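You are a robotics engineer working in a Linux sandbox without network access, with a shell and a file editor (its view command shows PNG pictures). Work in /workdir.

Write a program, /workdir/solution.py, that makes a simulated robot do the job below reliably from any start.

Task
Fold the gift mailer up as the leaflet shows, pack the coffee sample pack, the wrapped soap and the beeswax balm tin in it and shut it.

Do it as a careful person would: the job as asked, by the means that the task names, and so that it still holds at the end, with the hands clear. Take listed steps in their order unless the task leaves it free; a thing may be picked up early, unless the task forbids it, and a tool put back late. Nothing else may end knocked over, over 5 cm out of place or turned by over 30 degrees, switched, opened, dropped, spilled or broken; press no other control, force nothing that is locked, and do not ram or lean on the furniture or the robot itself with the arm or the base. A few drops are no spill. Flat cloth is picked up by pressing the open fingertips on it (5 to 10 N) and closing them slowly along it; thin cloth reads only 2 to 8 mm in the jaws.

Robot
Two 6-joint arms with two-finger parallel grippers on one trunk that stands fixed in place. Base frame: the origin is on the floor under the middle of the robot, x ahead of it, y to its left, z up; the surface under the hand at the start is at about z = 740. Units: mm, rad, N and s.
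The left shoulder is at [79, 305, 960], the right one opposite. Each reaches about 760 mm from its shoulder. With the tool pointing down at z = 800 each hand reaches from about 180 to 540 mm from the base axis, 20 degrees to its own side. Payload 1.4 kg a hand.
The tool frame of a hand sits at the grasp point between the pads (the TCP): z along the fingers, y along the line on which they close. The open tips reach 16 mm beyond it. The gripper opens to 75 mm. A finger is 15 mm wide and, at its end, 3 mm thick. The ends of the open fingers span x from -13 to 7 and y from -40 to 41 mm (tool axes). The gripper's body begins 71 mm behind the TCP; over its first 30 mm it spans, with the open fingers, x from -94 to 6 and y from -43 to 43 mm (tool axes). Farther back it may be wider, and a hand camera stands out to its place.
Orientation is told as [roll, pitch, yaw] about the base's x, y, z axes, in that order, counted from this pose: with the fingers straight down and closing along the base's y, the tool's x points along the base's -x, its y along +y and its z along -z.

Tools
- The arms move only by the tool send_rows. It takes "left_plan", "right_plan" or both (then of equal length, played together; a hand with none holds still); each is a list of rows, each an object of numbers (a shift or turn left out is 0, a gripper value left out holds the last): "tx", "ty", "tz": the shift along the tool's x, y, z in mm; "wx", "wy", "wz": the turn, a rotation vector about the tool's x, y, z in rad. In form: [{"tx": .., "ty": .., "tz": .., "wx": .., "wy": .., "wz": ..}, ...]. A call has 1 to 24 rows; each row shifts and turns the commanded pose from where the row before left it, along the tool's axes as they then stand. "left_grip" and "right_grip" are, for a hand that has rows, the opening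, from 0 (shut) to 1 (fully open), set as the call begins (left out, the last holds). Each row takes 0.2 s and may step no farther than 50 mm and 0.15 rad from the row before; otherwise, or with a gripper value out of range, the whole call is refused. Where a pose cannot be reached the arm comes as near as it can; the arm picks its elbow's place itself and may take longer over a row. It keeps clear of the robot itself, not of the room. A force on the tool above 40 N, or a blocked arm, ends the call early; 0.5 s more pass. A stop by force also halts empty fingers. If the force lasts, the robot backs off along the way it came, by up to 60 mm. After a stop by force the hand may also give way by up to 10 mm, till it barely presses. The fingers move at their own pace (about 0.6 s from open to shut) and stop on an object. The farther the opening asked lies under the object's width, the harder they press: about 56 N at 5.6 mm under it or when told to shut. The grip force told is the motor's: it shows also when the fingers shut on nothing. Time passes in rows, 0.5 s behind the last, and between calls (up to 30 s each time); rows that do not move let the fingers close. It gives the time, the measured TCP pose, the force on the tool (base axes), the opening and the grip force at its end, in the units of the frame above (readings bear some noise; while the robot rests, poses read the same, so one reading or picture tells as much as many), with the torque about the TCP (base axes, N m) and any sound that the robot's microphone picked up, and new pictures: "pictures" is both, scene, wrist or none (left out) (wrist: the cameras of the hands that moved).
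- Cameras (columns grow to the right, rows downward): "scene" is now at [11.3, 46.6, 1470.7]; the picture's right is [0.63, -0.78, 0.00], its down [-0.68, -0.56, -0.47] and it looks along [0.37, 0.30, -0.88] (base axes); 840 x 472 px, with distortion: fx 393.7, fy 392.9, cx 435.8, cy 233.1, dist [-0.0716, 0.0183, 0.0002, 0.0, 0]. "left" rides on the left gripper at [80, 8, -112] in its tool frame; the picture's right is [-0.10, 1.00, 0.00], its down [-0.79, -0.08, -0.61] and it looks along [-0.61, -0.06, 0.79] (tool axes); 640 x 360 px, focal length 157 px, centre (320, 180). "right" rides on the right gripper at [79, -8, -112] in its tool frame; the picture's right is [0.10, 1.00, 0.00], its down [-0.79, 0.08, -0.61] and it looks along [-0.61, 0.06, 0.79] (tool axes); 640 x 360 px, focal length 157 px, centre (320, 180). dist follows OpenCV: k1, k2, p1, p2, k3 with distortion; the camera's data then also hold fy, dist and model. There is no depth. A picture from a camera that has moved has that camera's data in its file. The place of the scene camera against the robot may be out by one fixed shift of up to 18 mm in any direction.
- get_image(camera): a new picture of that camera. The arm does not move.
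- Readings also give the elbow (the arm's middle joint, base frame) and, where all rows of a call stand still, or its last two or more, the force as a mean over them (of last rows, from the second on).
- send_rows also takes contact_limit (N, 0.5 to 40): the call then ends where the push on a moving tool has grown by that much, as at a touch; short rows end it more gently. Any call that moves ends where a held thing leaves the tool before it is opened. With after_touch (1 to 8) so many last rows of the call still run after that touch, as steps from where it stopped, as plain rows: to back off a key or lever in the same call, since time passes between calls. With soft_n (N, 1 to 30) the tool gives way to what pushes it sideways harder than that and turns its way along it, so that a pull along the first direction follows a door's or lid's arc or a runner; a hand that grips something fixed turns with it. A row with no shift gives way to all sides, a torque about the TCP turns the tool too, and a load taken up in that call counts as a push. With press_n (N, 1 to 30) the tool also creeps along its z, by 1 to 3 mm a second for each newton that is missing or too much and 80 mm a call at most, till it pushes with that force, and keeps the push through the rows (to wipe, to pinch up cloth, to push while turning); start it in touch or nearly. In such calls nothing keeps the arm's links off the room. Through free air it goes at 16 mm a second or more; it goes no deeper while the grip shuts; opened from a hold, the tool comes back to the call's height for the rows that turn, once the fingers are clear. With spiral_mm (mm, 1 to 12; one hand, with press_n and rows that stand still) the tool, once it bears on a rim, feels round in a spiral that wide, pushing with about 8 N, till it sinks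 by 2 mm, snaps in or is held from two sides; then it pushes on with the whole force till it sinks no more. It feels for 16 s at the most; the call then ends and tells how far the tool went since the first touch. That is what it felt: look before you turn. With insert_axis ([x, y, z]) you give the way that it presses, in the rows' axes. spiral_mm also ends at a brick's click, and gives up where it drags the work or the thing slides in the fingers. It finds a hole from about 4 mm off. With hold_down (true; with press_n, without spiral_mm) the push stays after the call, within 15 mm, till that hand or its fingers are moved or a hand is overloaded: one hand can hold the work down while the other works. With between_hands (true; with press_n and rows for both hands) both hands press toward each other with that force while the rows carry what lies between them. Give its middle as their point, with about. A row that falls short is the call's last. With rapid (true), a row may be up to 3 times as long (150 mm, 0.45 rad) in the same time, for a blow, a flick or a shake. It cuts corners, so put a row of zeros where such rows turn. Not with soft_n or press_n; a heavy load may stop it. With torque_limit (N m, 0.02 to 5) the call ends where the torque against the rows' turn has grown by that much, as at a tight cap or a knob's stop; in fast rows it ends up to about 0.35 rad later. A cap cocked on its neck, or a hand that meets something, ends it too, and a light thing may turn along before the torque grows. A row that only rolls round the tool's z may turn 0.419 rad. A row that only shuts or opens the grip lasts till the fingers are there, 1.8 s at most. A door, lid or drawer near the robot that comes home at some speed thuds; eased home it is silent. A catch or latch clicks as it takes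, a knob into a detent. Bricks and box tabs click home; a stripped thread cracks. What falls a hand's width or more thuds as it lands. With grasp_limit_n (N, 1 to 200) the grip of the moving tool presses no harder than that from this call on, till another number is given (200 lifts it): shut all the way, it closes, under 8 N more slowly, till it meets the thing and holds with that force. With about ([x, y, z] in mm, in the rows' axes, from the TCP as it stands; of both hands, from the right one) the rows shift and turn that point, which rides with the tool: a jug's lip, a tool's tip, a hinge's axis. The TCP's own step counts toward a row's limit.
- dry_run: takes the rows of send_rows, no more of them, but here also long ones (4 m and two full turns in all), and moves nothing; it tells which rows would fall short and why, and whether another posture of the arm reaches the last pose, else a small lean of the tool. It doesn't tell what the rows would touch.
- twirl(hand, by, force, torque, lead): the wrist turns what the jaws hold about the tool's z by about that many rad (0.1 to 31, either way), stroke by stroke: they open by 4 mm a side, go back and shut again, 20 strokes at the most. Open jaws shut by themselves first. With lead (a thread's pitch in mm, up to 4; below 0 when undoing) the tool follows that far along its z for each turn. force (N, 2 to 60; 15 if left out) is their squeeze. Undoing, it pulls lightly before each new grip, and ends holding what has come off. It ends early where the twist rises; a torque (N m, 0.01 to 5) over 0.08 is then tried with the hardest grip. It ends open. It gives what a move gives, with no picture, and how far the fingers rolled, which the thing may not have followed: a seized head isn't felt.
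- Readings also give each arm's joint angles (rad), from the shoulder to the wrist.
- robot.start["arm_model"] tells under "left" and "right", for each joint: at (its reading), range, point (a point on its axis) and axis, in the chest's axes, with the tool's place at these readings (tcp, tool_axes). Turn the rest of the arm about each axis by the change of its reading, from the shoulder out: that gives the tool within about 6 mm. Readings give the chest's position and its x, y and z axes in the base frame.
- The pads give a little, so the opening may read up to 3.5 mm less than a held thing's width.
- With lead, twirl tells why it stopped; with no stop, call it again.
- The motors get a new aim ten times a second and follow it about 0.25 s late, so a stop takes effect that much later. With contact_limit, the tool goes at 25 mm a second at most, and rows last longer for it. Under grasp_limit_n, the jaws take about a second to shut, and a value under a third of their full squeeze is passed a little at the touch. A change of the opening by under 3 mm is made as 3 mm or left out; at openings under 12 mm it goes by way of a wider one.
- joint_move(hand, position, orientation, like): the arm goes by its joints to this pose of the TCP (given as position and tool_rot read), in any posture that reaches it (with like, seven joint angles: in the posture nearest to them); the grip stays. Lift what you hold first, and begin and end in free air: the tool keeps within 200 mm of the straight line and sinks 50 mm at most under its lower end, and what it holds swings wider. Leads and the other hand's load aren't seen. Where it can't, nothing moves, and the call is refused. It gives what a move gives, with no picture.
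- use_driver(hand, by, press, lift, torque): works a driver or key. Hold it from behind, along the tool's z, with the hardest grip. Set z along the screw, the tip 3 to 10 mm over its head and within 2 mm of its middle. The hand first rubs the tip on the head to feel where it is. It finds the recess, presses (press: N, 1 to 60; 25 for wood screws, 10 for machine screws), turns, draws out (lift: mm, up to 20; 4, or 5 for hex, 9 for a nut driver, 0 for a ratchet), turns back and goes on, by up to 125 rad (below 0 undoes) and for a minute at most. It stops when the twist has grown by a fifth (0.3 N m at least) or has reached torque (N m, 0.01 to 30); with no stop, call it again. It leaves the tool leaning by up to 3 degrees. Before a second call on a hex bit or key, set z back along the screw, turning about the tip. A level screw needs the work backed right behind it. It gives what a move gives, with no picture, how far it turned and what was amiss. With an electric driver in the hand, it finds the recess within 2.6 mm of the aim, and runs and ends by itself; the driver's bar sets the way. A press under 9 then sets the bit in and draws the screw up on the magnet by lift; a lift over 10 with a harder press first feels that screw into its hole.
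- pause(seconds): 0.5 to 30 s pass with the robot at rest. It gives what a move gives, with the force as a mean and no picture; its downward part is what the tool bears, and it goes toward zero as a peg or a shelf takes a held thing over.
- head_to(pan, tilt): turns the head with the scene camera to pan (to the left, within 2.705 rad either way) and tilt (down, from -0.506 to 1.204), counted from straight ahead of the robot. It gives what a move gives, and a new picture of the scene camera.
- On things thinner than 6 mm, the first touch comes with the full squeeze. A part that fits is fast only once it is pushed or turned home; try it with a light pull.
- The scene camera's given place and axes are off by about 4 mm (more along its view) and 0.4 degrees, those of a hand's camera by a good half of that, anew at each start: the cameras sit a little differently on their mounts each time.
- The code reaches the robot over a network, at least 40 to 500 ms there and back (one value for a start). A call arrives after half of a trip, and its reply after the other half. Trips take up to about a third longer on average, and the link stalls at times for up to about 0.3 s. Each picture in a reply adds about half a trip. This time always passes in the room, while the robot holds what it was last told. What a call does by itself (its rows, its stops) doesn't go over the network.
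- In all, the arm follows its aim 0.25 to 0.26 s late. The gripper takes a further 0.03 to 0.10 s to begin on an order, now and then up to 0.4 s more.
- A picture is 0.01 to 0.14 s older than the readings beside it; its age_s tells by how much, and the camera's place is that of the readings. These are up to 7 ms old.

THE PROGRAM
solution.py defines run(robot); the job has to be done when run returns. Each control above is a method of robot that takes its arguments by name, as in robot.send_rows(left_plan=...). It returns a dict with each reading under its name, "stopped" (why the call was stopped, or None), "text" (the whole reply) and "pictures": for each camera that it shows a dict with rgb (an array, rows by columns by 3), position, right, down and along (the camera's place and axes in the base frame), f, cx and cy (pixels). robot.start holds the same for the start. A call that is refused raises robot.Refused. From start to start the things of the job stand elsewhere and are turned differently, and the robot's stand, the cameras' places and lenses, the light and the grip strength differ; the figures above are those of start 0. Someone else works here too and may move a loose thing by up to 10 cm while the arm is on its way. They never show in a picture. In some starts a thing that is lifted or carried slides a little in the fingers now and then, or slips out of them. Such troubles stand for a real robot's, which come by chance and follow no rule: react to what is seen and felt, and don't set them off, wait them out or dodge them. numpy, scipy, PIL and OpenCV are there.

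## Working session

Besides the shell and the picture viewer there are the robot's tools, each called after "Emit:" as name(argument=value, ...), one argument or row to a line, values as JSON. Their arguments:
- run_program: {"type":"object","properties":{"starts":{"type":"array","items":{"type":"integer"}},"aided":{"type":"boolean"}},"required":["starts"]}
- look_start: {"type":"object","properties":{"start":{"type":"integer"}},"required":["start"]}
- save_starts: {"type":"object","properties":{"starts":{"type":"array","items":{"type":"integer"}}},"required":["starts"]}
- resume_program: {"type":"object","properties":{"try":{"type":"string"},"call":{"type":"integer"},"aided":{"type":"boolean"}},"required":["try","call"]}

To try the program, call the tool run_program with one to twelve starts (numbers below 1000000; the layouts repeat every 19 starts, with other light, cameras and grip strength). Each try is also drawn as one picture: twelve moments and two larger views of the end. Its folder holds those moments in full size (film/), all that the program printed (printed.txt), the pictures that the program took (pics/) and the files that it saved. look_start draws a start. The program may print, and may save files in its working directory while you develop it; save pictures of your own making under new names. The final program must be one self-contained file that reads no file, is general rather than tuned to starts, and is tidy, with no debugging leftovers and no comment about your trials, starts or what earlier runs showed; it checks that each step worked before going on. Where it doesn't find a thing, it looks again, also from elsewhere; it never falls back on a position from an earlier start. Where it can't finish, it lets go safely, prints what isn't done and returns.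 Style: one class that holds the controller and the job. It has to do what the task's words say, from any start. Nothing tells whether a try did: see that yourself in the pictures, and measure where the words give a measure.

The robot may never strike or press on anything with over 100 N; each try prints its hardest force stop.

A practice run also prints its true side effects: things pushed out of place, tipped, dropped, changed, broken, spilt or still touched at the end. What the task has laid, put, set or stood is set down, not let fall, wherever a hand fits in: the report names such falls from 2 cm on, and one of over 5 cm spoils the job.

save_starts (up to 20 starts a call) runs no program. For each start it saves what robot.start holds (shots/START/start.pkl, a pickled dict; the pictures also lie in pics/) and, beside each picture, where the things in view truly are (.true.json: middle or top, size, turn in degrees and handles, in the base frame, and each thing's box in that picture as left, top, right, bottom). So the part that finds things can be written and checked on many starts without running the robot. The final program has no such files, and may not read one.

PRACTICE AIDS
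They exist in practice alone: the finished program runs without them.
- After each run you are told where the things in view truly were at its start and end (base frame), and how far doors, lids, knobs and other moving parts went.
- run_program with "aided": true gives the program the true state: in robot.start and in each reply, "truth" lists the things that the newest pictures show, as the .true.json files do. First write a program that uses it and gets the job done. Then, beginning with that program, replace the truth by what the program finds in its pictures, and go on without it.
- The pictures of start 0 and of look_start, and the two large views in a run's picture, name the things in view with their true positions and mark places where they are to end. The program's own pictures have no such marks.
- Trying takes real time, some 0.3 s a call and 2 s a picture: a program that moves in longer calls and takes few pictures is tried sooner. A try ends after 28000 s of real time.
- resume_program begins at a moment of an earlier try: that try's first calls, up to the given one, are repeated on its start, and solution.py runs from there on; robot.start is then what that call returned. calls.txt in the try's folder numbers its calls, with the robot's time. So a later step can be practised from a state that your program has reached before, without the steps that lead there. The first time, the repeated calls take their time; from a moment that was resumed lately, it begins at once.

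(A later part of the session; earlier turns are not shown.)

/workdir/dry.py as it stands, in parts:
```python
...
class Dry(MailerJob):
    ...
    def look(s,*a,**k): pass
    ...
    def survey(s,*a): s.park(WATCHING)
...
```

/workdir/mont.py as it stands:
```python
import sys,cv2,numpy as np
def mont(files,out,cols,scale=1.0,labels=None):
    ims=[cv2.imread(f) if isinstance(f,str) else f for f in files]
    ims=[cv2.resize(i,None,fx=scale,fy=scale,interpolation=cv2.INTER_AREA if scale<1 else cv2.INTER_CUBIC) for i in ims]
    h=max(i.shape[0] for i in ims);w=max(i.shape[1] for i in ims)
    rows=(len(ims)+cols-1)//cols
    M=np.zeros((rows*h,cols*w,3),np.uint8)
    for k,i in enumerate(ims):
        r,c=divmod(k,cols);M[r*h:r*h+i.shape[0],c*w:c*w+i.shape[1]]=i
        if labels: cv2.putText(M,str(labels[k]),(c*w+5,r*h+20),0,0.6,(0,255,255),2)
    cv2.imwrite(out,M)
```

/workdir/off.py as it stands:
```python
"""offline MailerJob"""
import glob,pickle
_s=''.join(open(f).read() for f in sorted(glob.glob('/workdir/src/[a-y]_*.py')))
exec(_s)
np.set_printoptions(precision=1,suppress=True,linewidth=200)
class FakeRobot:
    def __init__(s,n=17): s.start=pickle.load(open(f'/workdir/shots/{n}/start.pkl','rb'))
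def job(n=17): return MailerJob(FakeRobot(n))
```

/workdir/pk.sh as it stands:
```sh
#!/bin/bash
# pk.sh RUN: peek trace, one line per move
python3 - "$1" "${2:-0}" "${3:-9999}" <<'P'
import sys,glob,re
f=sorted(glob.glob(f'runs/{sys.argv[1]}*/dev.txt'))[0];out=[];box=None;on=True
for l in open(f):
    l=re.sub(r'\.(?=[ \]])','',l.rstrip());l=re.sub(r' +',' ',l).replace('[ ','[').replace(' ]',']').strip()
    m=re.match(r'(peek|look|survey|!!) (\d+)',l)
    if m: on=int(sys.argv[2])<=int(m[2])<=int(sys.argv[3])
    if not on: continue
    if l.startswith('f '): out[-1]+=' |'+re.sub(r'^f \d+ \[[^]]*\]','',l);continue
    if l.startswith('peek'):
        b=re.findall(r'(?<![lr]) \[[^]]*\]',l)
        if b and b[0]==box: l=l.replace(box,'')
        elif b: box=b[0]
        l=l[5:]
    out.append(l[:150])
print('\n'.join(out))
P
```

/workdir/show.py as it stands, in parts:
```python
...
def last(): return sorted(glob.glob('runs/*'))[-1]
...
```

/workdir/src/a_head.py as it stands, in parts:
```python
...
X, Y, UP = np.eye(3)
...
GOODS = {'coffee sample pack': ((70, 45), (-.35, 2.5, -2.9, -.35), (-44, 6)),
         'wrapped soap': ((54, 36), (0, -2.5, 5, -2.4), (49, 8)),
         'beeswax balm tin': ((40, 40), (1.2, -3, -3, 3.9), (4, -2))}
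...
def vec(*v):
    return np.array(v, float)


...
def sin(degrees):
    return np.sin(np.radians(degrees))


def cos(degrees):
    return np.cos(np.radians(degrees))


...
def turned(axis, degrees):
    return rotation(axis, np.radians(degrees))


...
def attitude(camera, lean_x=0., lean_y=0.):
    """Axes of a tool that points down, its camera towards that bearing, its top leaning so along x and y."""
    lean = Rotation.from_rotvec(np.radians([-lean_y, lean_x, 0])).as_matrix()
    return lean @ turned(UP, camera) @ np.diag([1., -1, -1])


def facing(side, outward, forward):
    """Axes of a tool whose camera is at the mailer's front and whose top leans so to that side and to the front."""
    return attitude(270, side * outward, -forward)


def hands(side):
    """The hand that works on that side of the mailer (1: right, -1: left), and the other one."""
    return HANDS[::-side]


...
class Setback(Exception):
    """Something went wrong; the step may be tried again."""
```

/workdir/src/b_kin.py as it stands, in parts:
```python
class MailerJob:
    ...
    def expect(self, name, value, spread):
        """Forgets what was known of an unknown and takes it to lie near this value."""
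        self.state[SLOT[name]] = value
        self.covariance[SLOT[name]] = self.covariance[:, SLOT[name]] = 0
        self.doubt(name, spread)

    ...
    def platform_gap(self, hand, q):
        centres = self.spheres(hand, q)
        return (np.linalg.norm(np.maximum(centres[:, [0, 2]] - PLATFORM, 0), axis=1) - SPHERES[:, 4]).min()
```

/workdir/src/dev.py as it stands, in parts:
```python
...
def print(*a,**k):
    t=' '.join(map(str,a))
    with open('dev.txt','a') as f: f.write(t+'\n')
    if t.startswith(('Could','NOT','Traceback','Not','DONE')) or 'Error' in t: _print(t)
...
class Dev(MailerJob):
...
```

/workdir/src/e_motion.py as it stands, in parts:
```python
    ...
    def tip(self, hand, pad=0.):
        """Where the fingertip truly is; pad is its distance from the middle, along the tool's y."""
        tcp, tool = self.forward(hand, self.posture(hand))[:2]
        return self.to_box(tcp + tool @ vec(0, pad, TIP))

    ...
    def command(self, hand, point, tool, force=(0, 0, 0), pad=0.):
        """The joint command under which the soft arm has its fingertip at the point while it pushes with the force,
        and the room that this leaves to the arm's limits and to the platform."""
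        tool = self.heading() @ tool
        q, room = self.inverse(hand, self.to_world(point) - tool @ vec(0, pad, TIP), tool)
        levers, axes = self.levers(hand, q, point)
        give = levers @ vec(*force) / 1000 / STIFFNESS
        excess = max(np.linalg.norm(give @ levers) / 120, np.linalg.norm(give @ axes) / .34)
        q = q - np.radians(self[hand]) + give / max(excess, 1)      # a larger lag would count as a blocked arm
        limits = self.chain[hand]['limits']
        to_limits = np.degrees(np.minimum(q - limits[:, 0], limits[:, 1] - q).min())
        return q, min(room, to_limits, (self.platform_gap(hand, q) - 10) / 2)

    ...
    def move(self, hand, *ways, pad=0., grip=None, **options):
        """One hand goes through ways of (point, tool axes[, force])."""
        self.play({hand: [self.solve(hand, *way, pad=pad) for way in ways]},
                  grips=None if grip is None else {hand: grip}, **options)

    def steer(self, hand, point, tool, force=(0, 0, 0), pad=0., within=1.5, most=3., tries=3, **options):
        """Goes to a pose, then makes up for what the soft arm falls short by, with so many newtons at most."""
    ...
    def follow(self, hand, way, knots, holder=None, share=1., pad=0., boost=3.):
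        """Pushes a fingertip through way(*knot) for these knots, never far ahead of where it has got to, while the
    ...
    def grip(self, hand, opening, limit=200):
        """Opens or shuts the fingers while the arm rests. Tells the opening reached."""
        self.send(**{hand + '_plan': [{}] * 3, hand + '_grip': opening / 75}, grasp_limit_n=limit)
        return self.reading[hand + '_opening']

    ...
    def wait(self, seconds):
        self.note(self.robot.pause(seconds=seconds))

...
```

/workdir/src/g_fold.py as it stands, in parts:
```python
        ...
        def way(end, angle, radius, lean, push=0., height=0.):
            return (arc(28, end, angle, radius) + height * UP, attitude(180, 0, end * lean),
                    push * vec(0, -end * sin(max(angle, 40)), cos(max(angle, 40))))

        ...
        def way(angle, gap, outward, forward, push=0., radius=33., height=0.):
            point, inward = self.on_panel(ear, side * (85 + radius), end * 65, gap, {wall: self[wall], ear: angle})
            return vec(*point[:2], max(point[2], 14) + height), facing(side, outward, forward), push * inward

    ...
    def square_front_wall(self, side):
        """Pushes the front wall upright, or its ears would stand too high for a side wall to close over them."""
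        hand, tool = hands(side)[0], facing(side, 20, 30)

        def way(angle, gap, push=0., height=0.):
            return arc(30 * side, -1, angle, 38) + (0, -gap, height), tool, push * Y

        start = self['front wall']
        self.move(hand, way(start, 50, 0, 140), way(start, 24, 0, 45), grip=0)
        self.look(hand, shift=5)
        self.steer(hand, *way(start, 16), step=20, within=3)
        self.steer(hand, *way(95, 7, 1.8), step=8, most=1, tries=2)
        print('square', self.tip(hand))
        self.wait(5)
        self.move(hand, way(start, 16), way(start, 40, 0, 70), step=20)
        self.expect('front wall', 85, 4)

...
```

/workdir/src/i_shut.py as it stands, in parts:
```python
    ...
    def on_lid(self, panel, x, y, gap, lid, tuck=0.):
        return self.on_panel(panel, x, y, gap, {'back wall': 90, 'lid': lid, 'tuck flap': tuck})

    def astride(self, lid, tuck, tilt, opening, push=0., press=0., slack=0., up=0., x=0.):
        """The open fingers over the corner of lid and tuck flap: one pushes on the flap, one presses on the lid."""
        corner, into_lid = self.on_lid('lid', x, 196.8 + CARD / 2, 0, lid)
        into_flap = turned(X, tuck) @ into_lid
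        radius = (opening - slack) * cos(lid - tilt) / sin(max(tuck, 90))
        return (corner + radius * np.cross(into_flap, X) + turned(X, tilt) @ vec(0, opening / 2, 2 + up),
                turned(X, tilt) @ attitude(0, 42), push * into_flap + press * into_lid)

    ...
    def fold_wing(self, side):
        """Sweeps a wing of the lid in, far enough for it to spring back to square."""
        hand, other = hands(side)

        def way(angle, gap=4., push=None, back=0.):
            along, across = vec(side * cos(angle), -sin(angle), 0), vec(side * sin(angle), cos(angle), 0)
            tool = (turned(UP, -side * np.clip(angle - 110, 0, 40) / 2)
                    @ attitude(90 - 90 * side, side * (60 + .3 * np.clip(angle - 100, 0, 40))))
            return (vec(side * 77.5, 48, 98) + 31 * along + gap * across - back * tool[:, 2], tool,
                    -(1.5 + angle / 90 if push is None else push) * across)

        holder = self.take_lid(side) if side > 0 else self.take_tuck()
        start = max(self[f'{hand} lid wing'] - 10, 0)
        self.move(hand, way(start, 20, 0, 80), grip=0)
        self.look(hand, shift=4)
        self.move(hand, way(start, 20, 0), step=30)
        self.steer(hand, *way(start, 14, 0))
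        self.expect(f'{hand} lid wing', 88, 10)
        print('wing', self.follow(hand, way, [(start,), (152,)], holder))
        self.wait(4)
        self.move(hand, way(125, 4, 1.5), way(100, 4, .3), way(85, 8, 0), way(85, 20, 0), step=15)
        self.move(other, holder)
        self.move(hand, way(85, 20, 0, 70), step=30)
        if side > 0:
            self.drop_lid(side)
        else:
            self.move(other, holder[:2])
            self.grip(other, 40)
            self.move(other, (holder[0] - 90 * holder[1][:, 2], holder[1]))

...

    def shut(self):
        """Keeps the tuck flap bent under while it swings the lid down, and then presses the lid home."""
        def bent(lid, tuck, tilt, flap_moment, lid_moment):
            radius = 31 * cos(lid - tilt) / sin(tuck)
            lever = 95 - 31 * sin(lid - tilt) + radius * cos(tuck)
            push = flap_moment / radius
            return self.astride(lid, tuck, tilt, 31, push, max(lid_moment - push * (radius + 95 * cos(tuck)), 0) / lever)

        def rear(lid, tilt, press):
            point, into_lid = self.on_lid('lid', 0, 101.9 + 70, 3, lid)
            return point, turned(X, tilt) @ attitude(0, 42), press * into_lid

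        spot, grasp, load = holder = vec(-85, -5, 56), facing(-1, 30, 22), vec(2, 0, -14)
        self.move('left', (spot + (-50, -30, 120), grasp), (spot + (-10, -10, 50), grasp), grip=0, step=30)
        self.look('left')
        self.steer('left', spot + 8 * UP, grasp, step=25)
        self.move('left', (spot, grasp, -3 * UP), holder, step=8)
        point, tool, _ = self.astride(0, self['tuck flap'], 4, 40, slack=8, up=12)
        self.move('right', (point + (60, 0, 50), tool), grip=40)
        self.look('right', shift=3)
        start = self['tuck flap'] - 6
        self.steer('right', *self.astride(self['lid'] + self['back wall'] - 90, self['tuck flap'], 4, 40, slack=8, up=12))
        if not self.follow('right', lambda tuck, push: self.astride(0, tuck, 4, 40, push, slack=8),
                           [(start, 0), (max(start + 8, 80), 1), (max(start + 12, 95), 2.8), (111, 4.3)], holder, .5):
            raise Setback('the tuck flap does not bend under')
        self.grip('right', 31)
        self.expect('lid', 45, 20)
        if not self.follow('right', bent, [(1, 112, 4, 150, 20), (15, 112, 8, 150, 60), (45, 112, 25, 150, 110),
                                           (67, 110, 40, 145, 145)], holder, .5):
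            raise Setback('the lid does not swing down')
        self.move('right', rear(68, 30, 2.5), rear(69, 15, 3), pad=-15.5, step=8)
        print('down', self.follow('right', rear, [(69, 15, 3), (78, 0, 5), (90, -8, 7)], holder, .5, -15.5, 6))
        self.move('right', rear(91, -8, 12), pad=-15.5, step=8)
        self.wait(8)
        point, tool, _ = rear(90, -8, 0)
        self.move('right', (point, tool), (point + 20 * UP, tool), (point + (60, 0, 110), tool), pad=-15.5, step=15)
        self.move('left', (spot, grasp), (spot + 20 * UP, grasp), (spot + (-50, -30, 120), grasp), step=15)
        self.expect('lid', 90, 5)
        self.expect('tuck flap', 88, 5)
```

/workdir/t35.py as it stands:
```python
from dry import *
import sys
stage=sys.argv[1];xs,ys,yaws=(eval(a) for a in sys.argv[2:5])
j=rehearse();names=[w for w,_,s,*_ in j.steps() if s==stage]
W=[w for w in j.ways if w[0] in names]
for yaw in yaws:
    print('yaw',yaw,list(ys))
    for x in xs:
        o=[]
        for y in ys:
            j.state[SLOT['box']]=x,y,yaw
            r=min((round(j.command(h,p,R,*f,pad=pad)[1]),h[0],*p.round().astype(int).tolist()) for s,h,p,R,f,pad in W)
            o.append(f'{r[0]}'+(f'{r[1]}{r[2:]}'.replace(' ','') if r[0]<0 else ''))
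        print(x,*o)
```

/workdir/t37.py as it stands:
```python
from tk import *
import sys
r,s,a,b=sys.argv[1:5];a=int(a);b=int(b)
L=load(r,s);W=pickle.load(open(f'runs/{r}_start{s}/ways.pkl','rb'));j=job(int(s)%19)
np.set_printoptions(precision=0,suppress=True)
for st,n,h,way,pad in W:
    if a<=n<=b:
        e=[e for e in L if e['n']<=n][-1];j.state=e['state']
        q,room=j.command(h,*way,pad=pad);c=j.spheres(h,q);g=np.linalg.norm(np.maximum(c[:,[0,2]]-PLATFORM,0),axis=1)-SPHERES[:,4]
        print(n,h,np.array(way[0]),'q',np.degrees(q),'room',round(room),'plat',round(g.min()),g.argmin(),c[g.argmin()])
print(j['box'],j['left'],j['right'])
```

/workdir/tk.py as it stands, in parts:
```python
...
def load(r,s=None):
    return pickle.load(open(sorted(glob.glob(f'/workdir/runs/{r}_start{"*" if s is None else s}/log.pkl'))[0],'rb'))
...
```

```bash
cd /workdir; python - <<'E'
p='src/e_motion.py';s=open(p).read()
s=s.replace("(self.platform_gap(hand, q) - 10) / 2","(self.platform_gap(hand, q) - 17) / 2");open(p,'w').write(s)
p='src/g_fold.py';s=open(p).read()
s=s.replace("hand, tool = hands(side)[0], facing(side, 20, 30)","hand, tool = hands(side)[0], facing(side, 20, 20)")
s=s.replace("self.move(hand, way(start, 50, 0, 140), way(start, 24, 0, 45), grip=0)","self.move(hand, way(start, 45, 0, 140), way(start, 20, 0, 45), grip=0)")
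s=s.replace("self.move(hand, way(start, 16), way(start, 40, 0, 70), step=20)","self.move(hand, way(start, 14), way(start, 25, 0, 70), step=20)")
open(p,'w').write(s)
E
python dry.py | grep "roll\|ears"; python t35.py sides "range(380,430,15)" "range(175,266,30)" "(-90,-80)"; cat > y/x1.py <<'E'
def main(j):
    j.peek=True;Dev.verbose=True
    try:
        j.shut();j.peek=False;j.survey(['lid','tuck flap'])
    except Setback as e: print('NOT DONE',e)
E
cat y/base.py y/x1.py > y/x.py; python mk.py y/x.py 3 095_start5 13
```

```text
fold in the right ears 20 81 2 right [59. 31. 22.] 1.0
fold in the left ears 18 37 0 left [-60.  31.  22.] 1.0
roll the left side wall 73 21 0 right [60. 48. 93.] 0.2
roll the right side wall 83 37 5 right [85.  8. 18.] 0.6000000000000001
fold in the right ears
fold in the left ears
roll the left side wall (2, 'left', array([-86., -60., 101.])) (8, 'left', array([-30., -70.,  39.])) (9, 'left', array([-30., -68.,  39.]))
roll the right side wall (2, 'left', array([-150.,   60.,  172.])) (5, 'left', array([-142.,   43.,  168.])) (6, 'left', array([-142.,   49.,  168.]))
yaw -90 [175, 205, 235, 265]
380 -4l(-86,-60,101) -5l(-150,60,172) -13l(-150,60,172) -25r(30,-3,93)
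395 0 -7l(-150,60,172) -16l(-150,60,172) -36r(30,-3,93)
410 -2l(-150,60,172) -10l(-150,60,172) -20l(-150,60,172) -48r(30,-3,93)
425 -5l(-150,60,172) -14l(-150,60,172) -31l(-150,60,172) -60r(30,-3,93)
yaw -80 [175, 205, 235, 265]
380 -9l(-111,-76,14) -9l(-111,-76,14) -9l(-111,-76,14) -20r(30,-3,93)
395 -3l(-86,-60,101) -3l(-86,-60,101) -9r(111,77,14) -32r(30,-3,93)
410 3 -9r(111,77,14) -30r(111,77,14) -53r(111,77,14)
425 -14r(111,77,14) -31r(111,77,14) -51r(111,77,14) -75r(111,77,14)
095_start5 call 524
```

```bash
cd /workdir; python t35.py sides "range(390,430,10)" "range(140,201,20)" "(-88,-83)"; python t35.py packing "range(390,440,15)" "range(70,171,25)" "(-86,-75)"
```

```text
yaw -88 [140, 160, 180, 200]
390 -2l(-86,-60,101) -2l(-86,-60,101) -2l(-86,-60,101) -2l(-150,60,172)
400 2 2 2 -3l(-150,60,172)
410 6 5 0 -5l(-150,60,172)
420 9 4 -1l(-150,60,172) -6l(-150,60,172)
yaw -83 [140, 160, 180, 200]
390 -4l(-86,-60,101) -4l(-86,-60,101) -4l(-86,-60,101) -4l(-86,-60,101)
400 -1l(-86,-60,101) -1l(-86,-60,101) -1l(-86,-60,101) -1l(-86,-60,101)
410 4 4 4 4
420 8 8 8 3
yaw -86 [70, 95, 120, 145, 170]
390 -4r(234,-168,7) -4r(234,-168,7) -5r(-44,-64,200) -38r(-44,-64,200) -74r(-44,-64,200)
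405 -1r(4,-82,132) -1r(4,-82,132) -12r(-44,-64,200) -46r(-44,-64,200) -81r(-44,-64,200)
420 3 3 -21r(-44,-64,200) -54r(-44,-64,200) -90r(-44,-64,200)
435 9 2 -29r(-44,-64,200) -63r(-44,-64,200) -98r(-44,-64,200)
yaw -75 [70, 95, 120, 145, 170]
390 -3l(-85,-5,56) -3l(-85,-5,56) -8r(25,69,186) -28r(25,69,186) -50r(25,69,186)
405 1 -8r(25,69,186) -26r(25,69,186) -46r(25,69,186) -68r(25,69,186)
420 -11r(25,69,186) -27r(25,69,186) -46r(25,69,186) -66r(25,69,186) -88r(25,69,186)
435 -34r(178,68,138) -48r(25,69,186) -66r(25,69,186) -86r(25,69,186) -108r(25,69,186)
```

Emit:
resume_program(
  try="095_start5",
  call=524,
  aided=true,
)

```text
start 5: the program ran to its end; ended at 1008 s after 96 calls; force stops 0; side effects: none; picture: runs/100_start5/film.png
truly, at the start (base frame, mm): gift mailer middle [506.0, 123.0, 741.0], turned -73.0 degrees; coffee sample pack middle [518.0, -233.0, 756.0], turned -87.0 degrees; gift mailer inside top [509.0, 124.0, 743.0], turned -73.0 degrees; wrapped soap middle [431.0, -237.0, 756.0], turned -87.0 degrees; beeswax balm tin middle [358.0, -241.0, 756.0], turned -87.0 degrees; goods board middle [443.0, -237.0, 744.0], turned -87.0 degrees; gift mailer front wall middle [433.0, 101.0, 741.0], turned to 0.0 degrees (shut 90.0, open 0.0); gift mailer left front ear middle [404.0, 203.0, 741.0], turned to -0.0 degrees (shut 90.0, open 0.0); gift mailer right front ear middle [465.0, 0.0, 741.0], turned to -0.0 degrees (shut 90.0, open 0.0); gift mailer left outer wall middle [473.0, 233.0, 741.0], turned to -0.0 degrees (shut 90.0, open 0.0); gift mailer right outer wall middle [538.0, 13.0, 741.0], turned to -0.0 degrees (shut 90.0, open 0.0); gift mailer right inner wall middle [555.0, -44.0, 741.0], turned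 to 0.0 degrees (shut 90.0, open 0.0); gift mailer left wall top middle [464.0, 262.0, 741.0], turned to -0.0 degrees (shut 90.0, open 0.0); gift mailer right wall top middle [547.0, -16.0, 741.0], turned to -0.0 degrees (shut 90.0, open 0.0); gift mailer left inner wall middle [456.0, 289.0, 741.0], turned to -0.0 degrees (shut 90.0, open 0.0); gift mailer back wall middle [578.0, 145.0, 741.0], turned to -0.0 degrees (shut 90.0, open 0.0)
truly, at the end (base frame, mm): gift mailer middle [388.0, 111.0, 741.0], turned -82.0 degrees; gift mailer right wall top middle [399.0, 26.0, 795.0], turned to 83.3 degrees (shut 90.0, open 0.0); gift mailer right lid wing middle [395.0, 34.0, 784.0], turned to 88.5 degrees (shut 90.0, open 0.0); gift mailer right outer wall middle [399.0, 23.0, 768.0], turned to 89.5 degrees (shut 90.0, open 0.0); gift mailer right inner wall middle [398.0, 30.0, 770.0], turned to 95.8 degrees (shut 90.0, open 0.0); gift mailer lid middle [389.0, 111.0, 802.0], turned to 79.5 degrees (shut 90.0, open 0.0); gift mailer tuck flap middle [342.0, 105.0, 787.0], turned to 98.6 degrees (shut 90.0, open 0.0); gift mailer front wall middle [339.0, 104.0, 768.0], turned to 90.2 degrees (shut 90.0, open 0.0); goods board middle [443.0, -237.0, 744.0], turned -87.0 degrees; gift mailer left wall top middle [376.0, 195.0, 795.0], turned to 81.1 degrees (shut 90.0, open 0.0); gift mailer left lid wing middle [375.0, 186.0, 784.0], turned to 94.3 degrees (shut 90.0, open 0.0); gift mailer left outer wall middle [376.0, 199.0, 768.0], turned to 89.5 degrees (shut 90.0, open 0.0); gift mailer left inner wall middle [377.0, 192.0, 770.0], turned to 98.0 degrees (shut 90.0, open 0.0); checked napkin middle [627.0, 621.0, 765.0], its own corners [[596.0, 624.0, 741.0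], [656.0, 548.0, 745.0], [702.0, 624.0, 779.0], [538.0, 653.0, 742.0]], 20% lying open
truly, parts that move: gift mailer front wall turns from 90 (shut) to 0 (open) degrees: 0 at the start, 0 to 139 on the way, 90.2 at the end; gift mailer left front ear turns from 90 (shut) to 0 (open) degrees: -0 at the start, -6.1 to 154.9 on the way, 89.4 at the end; gift mailer right front ear turns from 90 (shut) to 0 (open) degrees: -0 at the start, -6.1 to 141.7 on the way, 89.4 at the end; gift mailer left outer wall turns from 90 (shut) to 0 (open) degrees: -0 at the start, -0 to 90.5 on the way, 89.5 at the end; gift mailer right outer wall turns from 90 (shut) to 0 (open) degrees: -0 at the start, -0 to 90.5 on the way, 89.5 at the end; gift mailer right inner wall turns from 90 (shut) to 0 (open) degrees: 0 at the start, 0 to 106.7 on the way, 95.8 at the end; gift mailer left wall top turns from 90 (shut) to 0 (open) degrees: -0 at the start, -0 to 95.1 on the way, 81.1 at the end; gift mailer right wall top turns from 90 (shut) to 0 (open) degrees: -0 at the start, -0 to 98.9 on the way, 83.3 at the end
```

```bash
cd /workdir; ./pk.sh 100 560 | sed 's/ fw=[0-9]*//; s/ bw=9[01]//; s/ low=.*liw=[0-9]*//; s/ row=.*riw=[0-9]*//' | tail -42
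```

```text
561 r [1 18 128] l [-88 -11 53] [387 112 -82] l=10 tf=126 llw=94 rlw=88 rwt=83 riw=96 | [-1 -6 3] [0.8 0.4 -2.5]
563 r [1 15 127] l [-88 -11 53] l=12 tf=125 llw=94 rlw=88 rwt=83 riw=96 | [-1 -5 2] [0.8 -0 -2.8]
565 r [1 12 125] l [-88 -11 53] l=14 tf=124 llw=94 rlw=88 rwt=83 riw=96 | [-1 -6 2] [0.8 -0.3 -3.1]
567 r [0 9 124] l [-88 -11 53] bw=92 l=16 tf=124 llw=94 rlw=88 rwt=83 riw=96 | [-0 -5 1] [0.8 -0.6 -3.5]
569 r [1 2 121] l [-88 -11 53] bw=92 l=22 tf=121 llw=94 rlw=88 rwt=83 riw=96 | [-1 -1 2] [0.8 -0.9 -3.8]
571 r [1 -2 119] l [-88 -11 53] bw=92 l=25 tf=121 llw=94 rlw=88 rwt=83 riw=96 | [-1 -3 -0] [0.8 -0.6 -3.9]
573 r [1 -6 114] l [-88 -11 53] l=30 tf=120 llw=94 rlw=88 rwt=83 riw=96 | [-1 -2 1] [0.8 -0.5 -4.1]
575 r [1 -13 108] l [-88 -11 53] l=38 tf=118 llw=94 rlw=88 rwt=83 riw=96 | [-1 1 2] [0.7 -0.1 -4.1]
577 r [2 -17 102] l [-88 -11 53] l=43 tf=117 llw=94 rlw=88 rwt=83 riw=96 | [-2 -1 0] [0.6 0.6 -3.8]
579 r [3 -21 95] l [-88 -11 53] l=49 tf=116 llw=94 rlw=88 rwt=83 riw=96 | [-3 -1 1] [0.3 1 -3.9]
581 r [3 -24 89] l [-88 -11 53] l=54 tf=116 llw=94 rlw=88 rwt=83 riw=96 | [-3 -1 0] [0 1.5 -3.8]
583 r [2 -27 83] l [-88 -12 53] l=59 tf=116 llw=94 rlw=88 rwt=83 riw=96 | [-2 -1 1] [-0.4 2 -4]
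585 r [2 -29 75] l [-88 -12 53] l=66 tf=114 llw=94 rlw=88 | [-2 -0 2] [-0.8 2.6 -4.1]
587 r [2 -35 74] l=73 tf=102 llw=94 rlw=88
589 r [2 -38 70] l [-88 -11 53] l=78 tf=100 llw=94 rlw=88 | [-2 5 6] [0 -1.1 -4.1]
591 r [2 -37 72] l [-88 -11 53] l=78 tf=100 llw=94 rlw=88 rwt=83 riw=96 | [-2 1 -7] [-0.6 0.2 -6]
593 r [1 -38 72] l [-87 -11 53] l=78 tf=100 llw=95 rlw=88 rwt=83 riw=96 | [-1 2 -7] [-1 0.2 -7.5]
595 r [1 -38 71] l [-87 -11 53] l=78 tf=100 llw=95 rlw=88 rwt=83 riw=96 | [-1 2 -7] [-1.2 0.4 -8.8]
597 r [1 -38 71] l [-87 -11 53] l=78 tf=100 llw=96 rlw=88 rwt=83 riw=96 | [-1 2 -7] [-1.1 0.3 -9.8]
599 r [1 -38 70] l [-87 -11 53] l=78 tf=100 llw=96 rlw=88 rwt=83 riw=96 | [-1 2 -7] [-1.1 0.3 -10.8]
601 r [1 -38 70] l [-87 -11 53] l=79 tf=99 llw=96 rlw=88 rwt=83 riw=96 | [-1 2 -7] [-1.1 0.2 -11.9]
603 r [1 -38 70] l [-87 -11 53] l=79 tf=99 llw=97 rlw=88 rwt=83 riw=96 | [-2 2 -7] [-1.1 0.1 -12.9]
605 r [2 -39 69] l [-87 -11 53] l=79 tf=99 llw=97 rlw=88 rwt=83 riw=96 | [-2 3 -7] [-1.1 0.1 -13.9]
607 r [2 -38 69] l [-87 -11 53] l=79 tf=99 llw=98 rlw=88 rwt=83 riw=96 | [-2 2 -7] [-1.1 0.2 -14.1]
609 r [2 -38 69] l [-88 -11 53] l=79 tf=99 llw=99 rlw=88 rwt=83 riw=96 | [-2 2 -7] [-1.1 0.2 -14.1]
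down False
611 r [2 -37 69] l=79 tf=99 llw=99 rlw=88 rwt=83 riw=96
614 r [60 -36 166] l=80 tf=98 llw=94 rlw=88 rwt=83 riw=96
616 l [-138 -37 171] [388 111 -82] l=80 tf=99 llw=94 rlw=88
survey 620 0.98 box [388 111 -82] err [7 -1.6 -0.7](93) l=80 tf=99 llw=94 rlw=88(85)
```

```bash
cd /workdir; cat > t38.py <<'E'
from tk import *
import sys
np.set_printoptions(precision=0,suppress=True)
for s in sys.argv[2:]:
    L=load(sys.argv[1],s);last={}
    for e in L:
        b=e['box']
        if b is None: continue
        for g in GOODS:
            if g in e['truth']:
                t=e['truth'][g];p=turned(UP,-b[2])@(vec(*t['centre'])-(*b[:2],740));o=(*p.round().astype(int).tolist(),round((t['yaw']-b[2]+90)%180-90),t['tilt'])
                if abs(p[0])<90 and abs(p[1])<60 and (g not in last or np.abs(np.subtract(o,last[g])).max()>2): print(s,e['n'],e['stage'][:14],g[:7],o);last[g]=o
E
python t38.py 095 1 5 16; python t38.py 085 3; grep -h "llw=" runs/095_start16/dev.txt | grep survey | cut -c1-200 | tail -2
```

```text
1 346 pack the coffe coffee  (-38, -18, 91, 6, 12)
1 358 pack the coffe coffee  (-44, 9, 11, 5, 0)
1 380 pack the wrapp wrapped (51, -21, 92, 89, 14)
1 392 pack the wrapp wrapped (48, 8, 11, 88, 0)
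1 415 pack the beesw beeswax (6, -34, 89, -81, 10)
1 426 pack the beesw coffee  (-50, 12, 11, -1, 0)
1 426 pack the beesw wrapped (54, 11, 11, -86, 0)
1 426 pack the beesw beeswax (2, -2, 11, -82, 0)
1 588 shut the lid coffee  (-45, 12, 11, 1, 0)
5 332 pack the coffe coffee  (-36, -21, 88, 4, 12)
5 344 pack the coffe coffee  (-44, 7, 11, 5, 0)
5 368 pack the wrapp wrapped (51, -20, 90, 88, 13)
5 378 pack the wrapp wrapped (48, 11, 11, -90, 0)
5 380 pack the wrapp wrapped (48, 11, 11, 90, 0)
5 382 pack the beesw wrapped (48, 11, 11, -90, 0)
5 385 pack the beesw wrapped (48, 11, 11, 90, 0)
5 403 pack the beesw beeswax (5, -30, 89, -73, 9)
5 413 pack the beesw coffee  (-49, 9, 11, -1, 0)
5 413 pack the beesw wrapped (49, 11, 11, -88, 0)
5 413 pack the beesw beeswax (2, 1, 11, -73, 0)
5 574 shut the lid coffee  (-43, 11, 11, -2, 0)
16 379 pack the coffe coffee  (-37, -24, 89, 4, 12)
16 391 pack the coffe coffee  (-45, 4, 11, 5, 0)
16 417 pack the wrapp wrapped (51, -21, 92, 88, 13)
16 429 pack the wrapp wrapped (48, 8, 11, 89, 0)
16 455 pack the beesw beeswax (7, -36, 88, -86, 10)
16 466 pack the beesw coffee  (-52, 6, 11, -2, 0)
16 466 pack the beesw wrapped (49, 8, 11, -88, 0)
16 466 pack the beesw beeswax (2, -3, 11, -86, 0)
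3 352 pack the coffe coffee  (-38, -17, 89, 3, 10)
3 364 pack the coffe coffee  (-44, 11, 11, 6, 0)
3 388 pack the wrapp wrapped (48, -18, 89, 88, 12)
3 399 pack the wrapp wrapped (47, 12, 11, -89, 0)
3 421 pack the beesw beeswax (3, -28, 84, -76, 10)
3 432 pack the beesw coffee  (-41, 7, 11, 5, 0)
3 432 pack the beesw beeswax (1, 2, 11, -73, 0)
3 612 shut the lid beeswax (1, 5, 11, -73, 0)
 survey 597 0.98 box [393. 112. -82.] err [ 3.1 -8.4 -1.3] fw=91 bw=90 tf=66 llw=89 lwt=82 rlw=89 row=90 rwt=83 riw=96 
```

```bash
cd /workdir; for s in 1 6 16; do grep -B1 -A2 "40 N" runs/095_start$s/dev.txt | cut -c1-130; done; python t37.py 095 1 19 20 | awk '$2=="left"' | cut -c1-110; grep -n "stopped\|force" runs/095_start1/calls.txt | head -3
```

```text
 look 17 l r 0.98 box [329. 206. -90.] err [-1.8  7.9 -0.4] 
!! 20 ['stopped in row 18 (left hand): the force on the tool passed its limit at 40 N (the readings are from after the']
 survey 24 1.00 box [361. 188. -40.] err [-1.2  8.5  0.3]  
 look 27 l r 0.99 box [361. 188. -40.] err [-3.7  7.4 -0.4] 
 look 17 l r 1.00 box [ 442.  190. -134.] err [ 2.4 -1.5  0.4] 
!! 20 ['stopped in row 16 (right hand): the force on the tool passed its limit at 40 N (the readings are from after th']
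 survey 24 0.99 box [366. 182. -93.] err [ 1.5 -1.5 -0.1]  
 look 27 l r 0.99 box [366. 182. -93.] err [ 2.9 -1.6  0.3] 
!! 30 ['stopped in row 17 (left hand): the force on the tool passed its limit at 40 N (the readings are from after the']
 survey 34 0.99 box [381. 178. -46.] err [ 2.7 -1.3  0.2]  
 look 37 l r 1.00 box [381. 178. -46.] err [ 3.3 -0.7  0.2] 
 look 6 l r 0.97 box [337. 110. 139.] err [12.2 -6.6 -0.6] 
!! 9 ['stopped in row 17 (right hand): the force on the tool passed its limit at 40 N (the readings are from after th']
 survey 13 0.99 box [398. 133.  95.] err [12.6 -6.2 -0.5]  
 look 16 l r 0.99 box [398. 133.  95.] err [ 8.1 -8.6 -1. ] 
19 left [-90. 135.   3.] q [-1. 50. 90. 40. 94.  1.] room 48 plat 187 0 [350. 307. 865.]
19 left [-90. 135.   3.] q [-1. 50. 90. 40. 94. -3.] room 48 plat 188 0 [351. 314. 865.]
19 left [-90. 135.   3.] q [-1. 50. 90. 41. 93. -7.] room 47 plat 186 0 [349. 321. 867.]
19 left [-90. 135.   3.] q [ -0.  50.  91.  42.  92. -13.] room 46 plat 184 0 [347. 332. 869.]
19 left [-90. 135.   3.] q [  0.  50.  91.  43.  91. -17.] room 45 plat 183 0 [346. 338. 871.]
19 left [-90. 135.   3.] q [  1.  50.  91.  43.  90. -22.] room 45 plat 186 0 [349. 347. 871.]
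19 left [-90. 135.   3.] q [  1.  50.  92.  43.  90. -27.] room 45 plat 190 0 [353. 356. 870.]
19 left [-90. 135.   3.] q [  2.  49.  92.  43.  89. -35.] room 45 plat 198 0 [361. 369. 870.]
19 left [-90. 135.   3.] q [  2.  49.  93.  44.  89. -41.] room 44 plat 204 0 [367. 377. 869.]
19 left [-90. 135.   3.] q [  2.  49.  94.  44.  88. -47.] room 44 plat 213 0 [376. 386. 868.]
```

```bash
cd /workdir; python - <<'E'
p='src/i_shut.py';s=open(p).read()
old=s[s.index("    def shut(self):"):]
new='''    def shut(self):
        """Swings the lid down and presses it home, more than once if a wing has caught on one of the goods."""
        def way(lid, tilt, press, gap=3.):
            point, into_lid = self.on_lid('lid', 0, 101.9 + 70, gap, lid)
            return point, turned(X, tilt) @ attitude(0, 42), press * into_lid

        spot, grasp, _ = holder = vec(-85, -5, 56), facing(-1, 30, 22), vec(2, 0, -14)
        self.move('left', (spot + (-50, -30, 120), grasp), (spot + (-10, -10, 50), grasp), grip=0, step=30)
        self.look('left')
        self.steer('left', spot + 8 * UP, grasp, step=25)
        self.move('left', (spot, grasp, -3 * UP), holder, step=8)
        if self['lid'] < 62:
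            self.swing_lid(holder)
            self.move('right', way(68, 30, 2.5), way(69, 15, 3), pad=-15.5, step=8)
        else:
            self.move('right', way(self['lid'], 10, 0, 110), way(self['lid'], 10, 0, 20), pad=-15.5, grip=31, step=30)
        for _ in range(3):
            home = self.follow('right', way, [(69, 15, 3), (78, 0, 5), (90, -8, 7)], holder, .5, -15.5, 6)
            print('down', home, self.tip('right', -15.5))
            if home:
                break
            self.move('right', way(75, 5, 0, 12), pad=-15.5, step=12)
        self.move('right', way(91, -8, 12), pad=-15.5, step=8)
        self.wait(8)
        self.move('right', way(90, -8, 0), way(90, -8, 0, 25), (vec(60, -20, 165), attitude(0, 42)), pad=-15.5, step=15)
        self.move('left', (spot, grasp), (spot + 20 * UP, grasp), (spot + (-50, -30, 120), grasp), step=15)
        self.expect('lid', 90, 5)
        self.expect('tuck flap', 88, 5)

    def swing_lid(self, holder):
        """Keeps the tuck flap bent under while it swings the lid down, till the flap is behind the front wall."""
        def bent(lid, tuck, tilt, flap_moment, lid_moment):
            radius = 31 * cos(lid - tilt) / sin(tuck)
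            lever = 95 - 31 * sin(lid - tilt) + radius * cos(tuck)
            push = flap_moment / radius
            return self.astride(lid, tuck, tilt, 31, push, max(lid_moment - push * (radius + 95 * cos(tuck)), 0) / lever)

        def over(tuck, push=0., up=0.):
            return self.astride(lid, tuck, 4 + lid / 2.2, 40, push, slack=8, up=up)

        lid = max(self['lid'] + self['back wall'] - 90, 0)
        point, tool, _ = over(self['tuck flap'], up=12)
        self.move('right', (point + (60, 0, 50), tool), grip=40)
        self.look('right', shift=3)
        start = self['tuck flap'] - 6
        self.steer('right', *over(self['tuck flap'], up=12))
        if not self.follow('right', over, [(start, 0), (max(start + 8, 80), 1), (max(start + 12, 95), 2.8), (111, 4.3)],
                           holder, .5):
            raise Setback('the tuck flap does not bend under')
        self.grip('right', 31)
        knots = np.array([(1, 112, 4, 150, 20), (15, 112, 8, 150, 60), (45, 112, 25, 150, 110), (67, 110, 40, 145, 145)])
        self.expect('lid', 45, 20)
        if not self.follow('right', bent, knots[np.searchsorted(knots[1:, 0], lid):], holder, .5):
            raise Setback('the lid does not swing down')
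'''
s=s.replace(old,new)
s=s.replace("[(start,), (152,)]","[(start,), (150,)]")
open(p,'w').write(s)
E
sed -n '/def follow/,/return False/p' src/e_motion.py | head -14; ./pk.sh 100 0 561 | sed 's/ fw=[0-9]*//; s/ bw=9[01]//; s/ low=.*liw=[0-9]*//; s/ row=.*riw=[0-9]*//; s/ rlw.*riw=96//' | tail -14
```

```text
    def follow(self, hand, way, knots, holder=None, share=1., pad=0., boost=3.):
        """Pushes a fingertip through way(*knot) for these knots, never far ahead of where it has got to, while the
        other hand, at the holder's point, takes up that share of the push. Tells whether it got to the end."""
        other = HANDS[hand == 'left']
        knots = np.concatenate([np.linspace(a, b, 30) for a, b in zip(knots, knots[1:])])
        points = np.array([way(*knot)[0] for knot in knots])
        run = np.r_[0, np.cumsum(np.linalg.norm(np.diff(points, axis=0), axis=1))]

        def at(distance):
            return way(*(np.interp(distance, run, column) for column in knots.T))

        reached, push, sideways, stalls = 0, 0, np.zeros(3), 0
        for _ in range(int(run[-1] / 2.3) + 6):
            goal = min(reached + 7, run[-1])
535 l [-90 -11 53] tf=67 llw=94
537 r [60 42 229] [387 112 -83] tf=67 llw=94
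look 538 r 0.97 box [387 112 -82] err [6.7 0.6 -0.4] lwt=81(88) rlw=88(85)
540 r [2 39 177] [387 112 -82] tf=67 llw=94
542 r [-2 40 180] tf=67 llw=94
544 r [-2 39 177] tf=67 llw=94
546 r [-0 38 164] l [-88 -11 53] l=2 tf=71 llw=94 | [0 1 -1] [0 -0.2 -0.6]
548 r [0 37 153] l [-89 -11 53] l=2 tf=92 llw=94 | [-0 2 3] [-0 0 -1.8]
550 r [2 39 144] l [-88 -12 53] l=3 tf=109 llw=94 | [-2 -1 2] [-0.1 1.1 -3.2]
552 r [2 41 141] l [-88 -13 53] tf=117 llw=94 | [-2 -3 1] [-0.3 1.7 -3.5]
555 r [2 30 130] l [-88 -12 53] l=4 tf=127 llw=94 | [-2 -4 8] [0 1.6 -4]
557 r [1 25 130] l [-88 -12 53] l=6 tf=126 llw=94 | [-1 -4 6] [0.4 1 -2.8]
559 r [1 21 128] l [-88 -11 53] l=8 tf=126 llw=94 | [-1 -6 4] [0.7 0.7 -2.4]
561 r [1 18 128] l [-88 -11 53] l=10 tf=126 llw=94 | [-1 -6 3] [0.8 0.4 -2.5]
```

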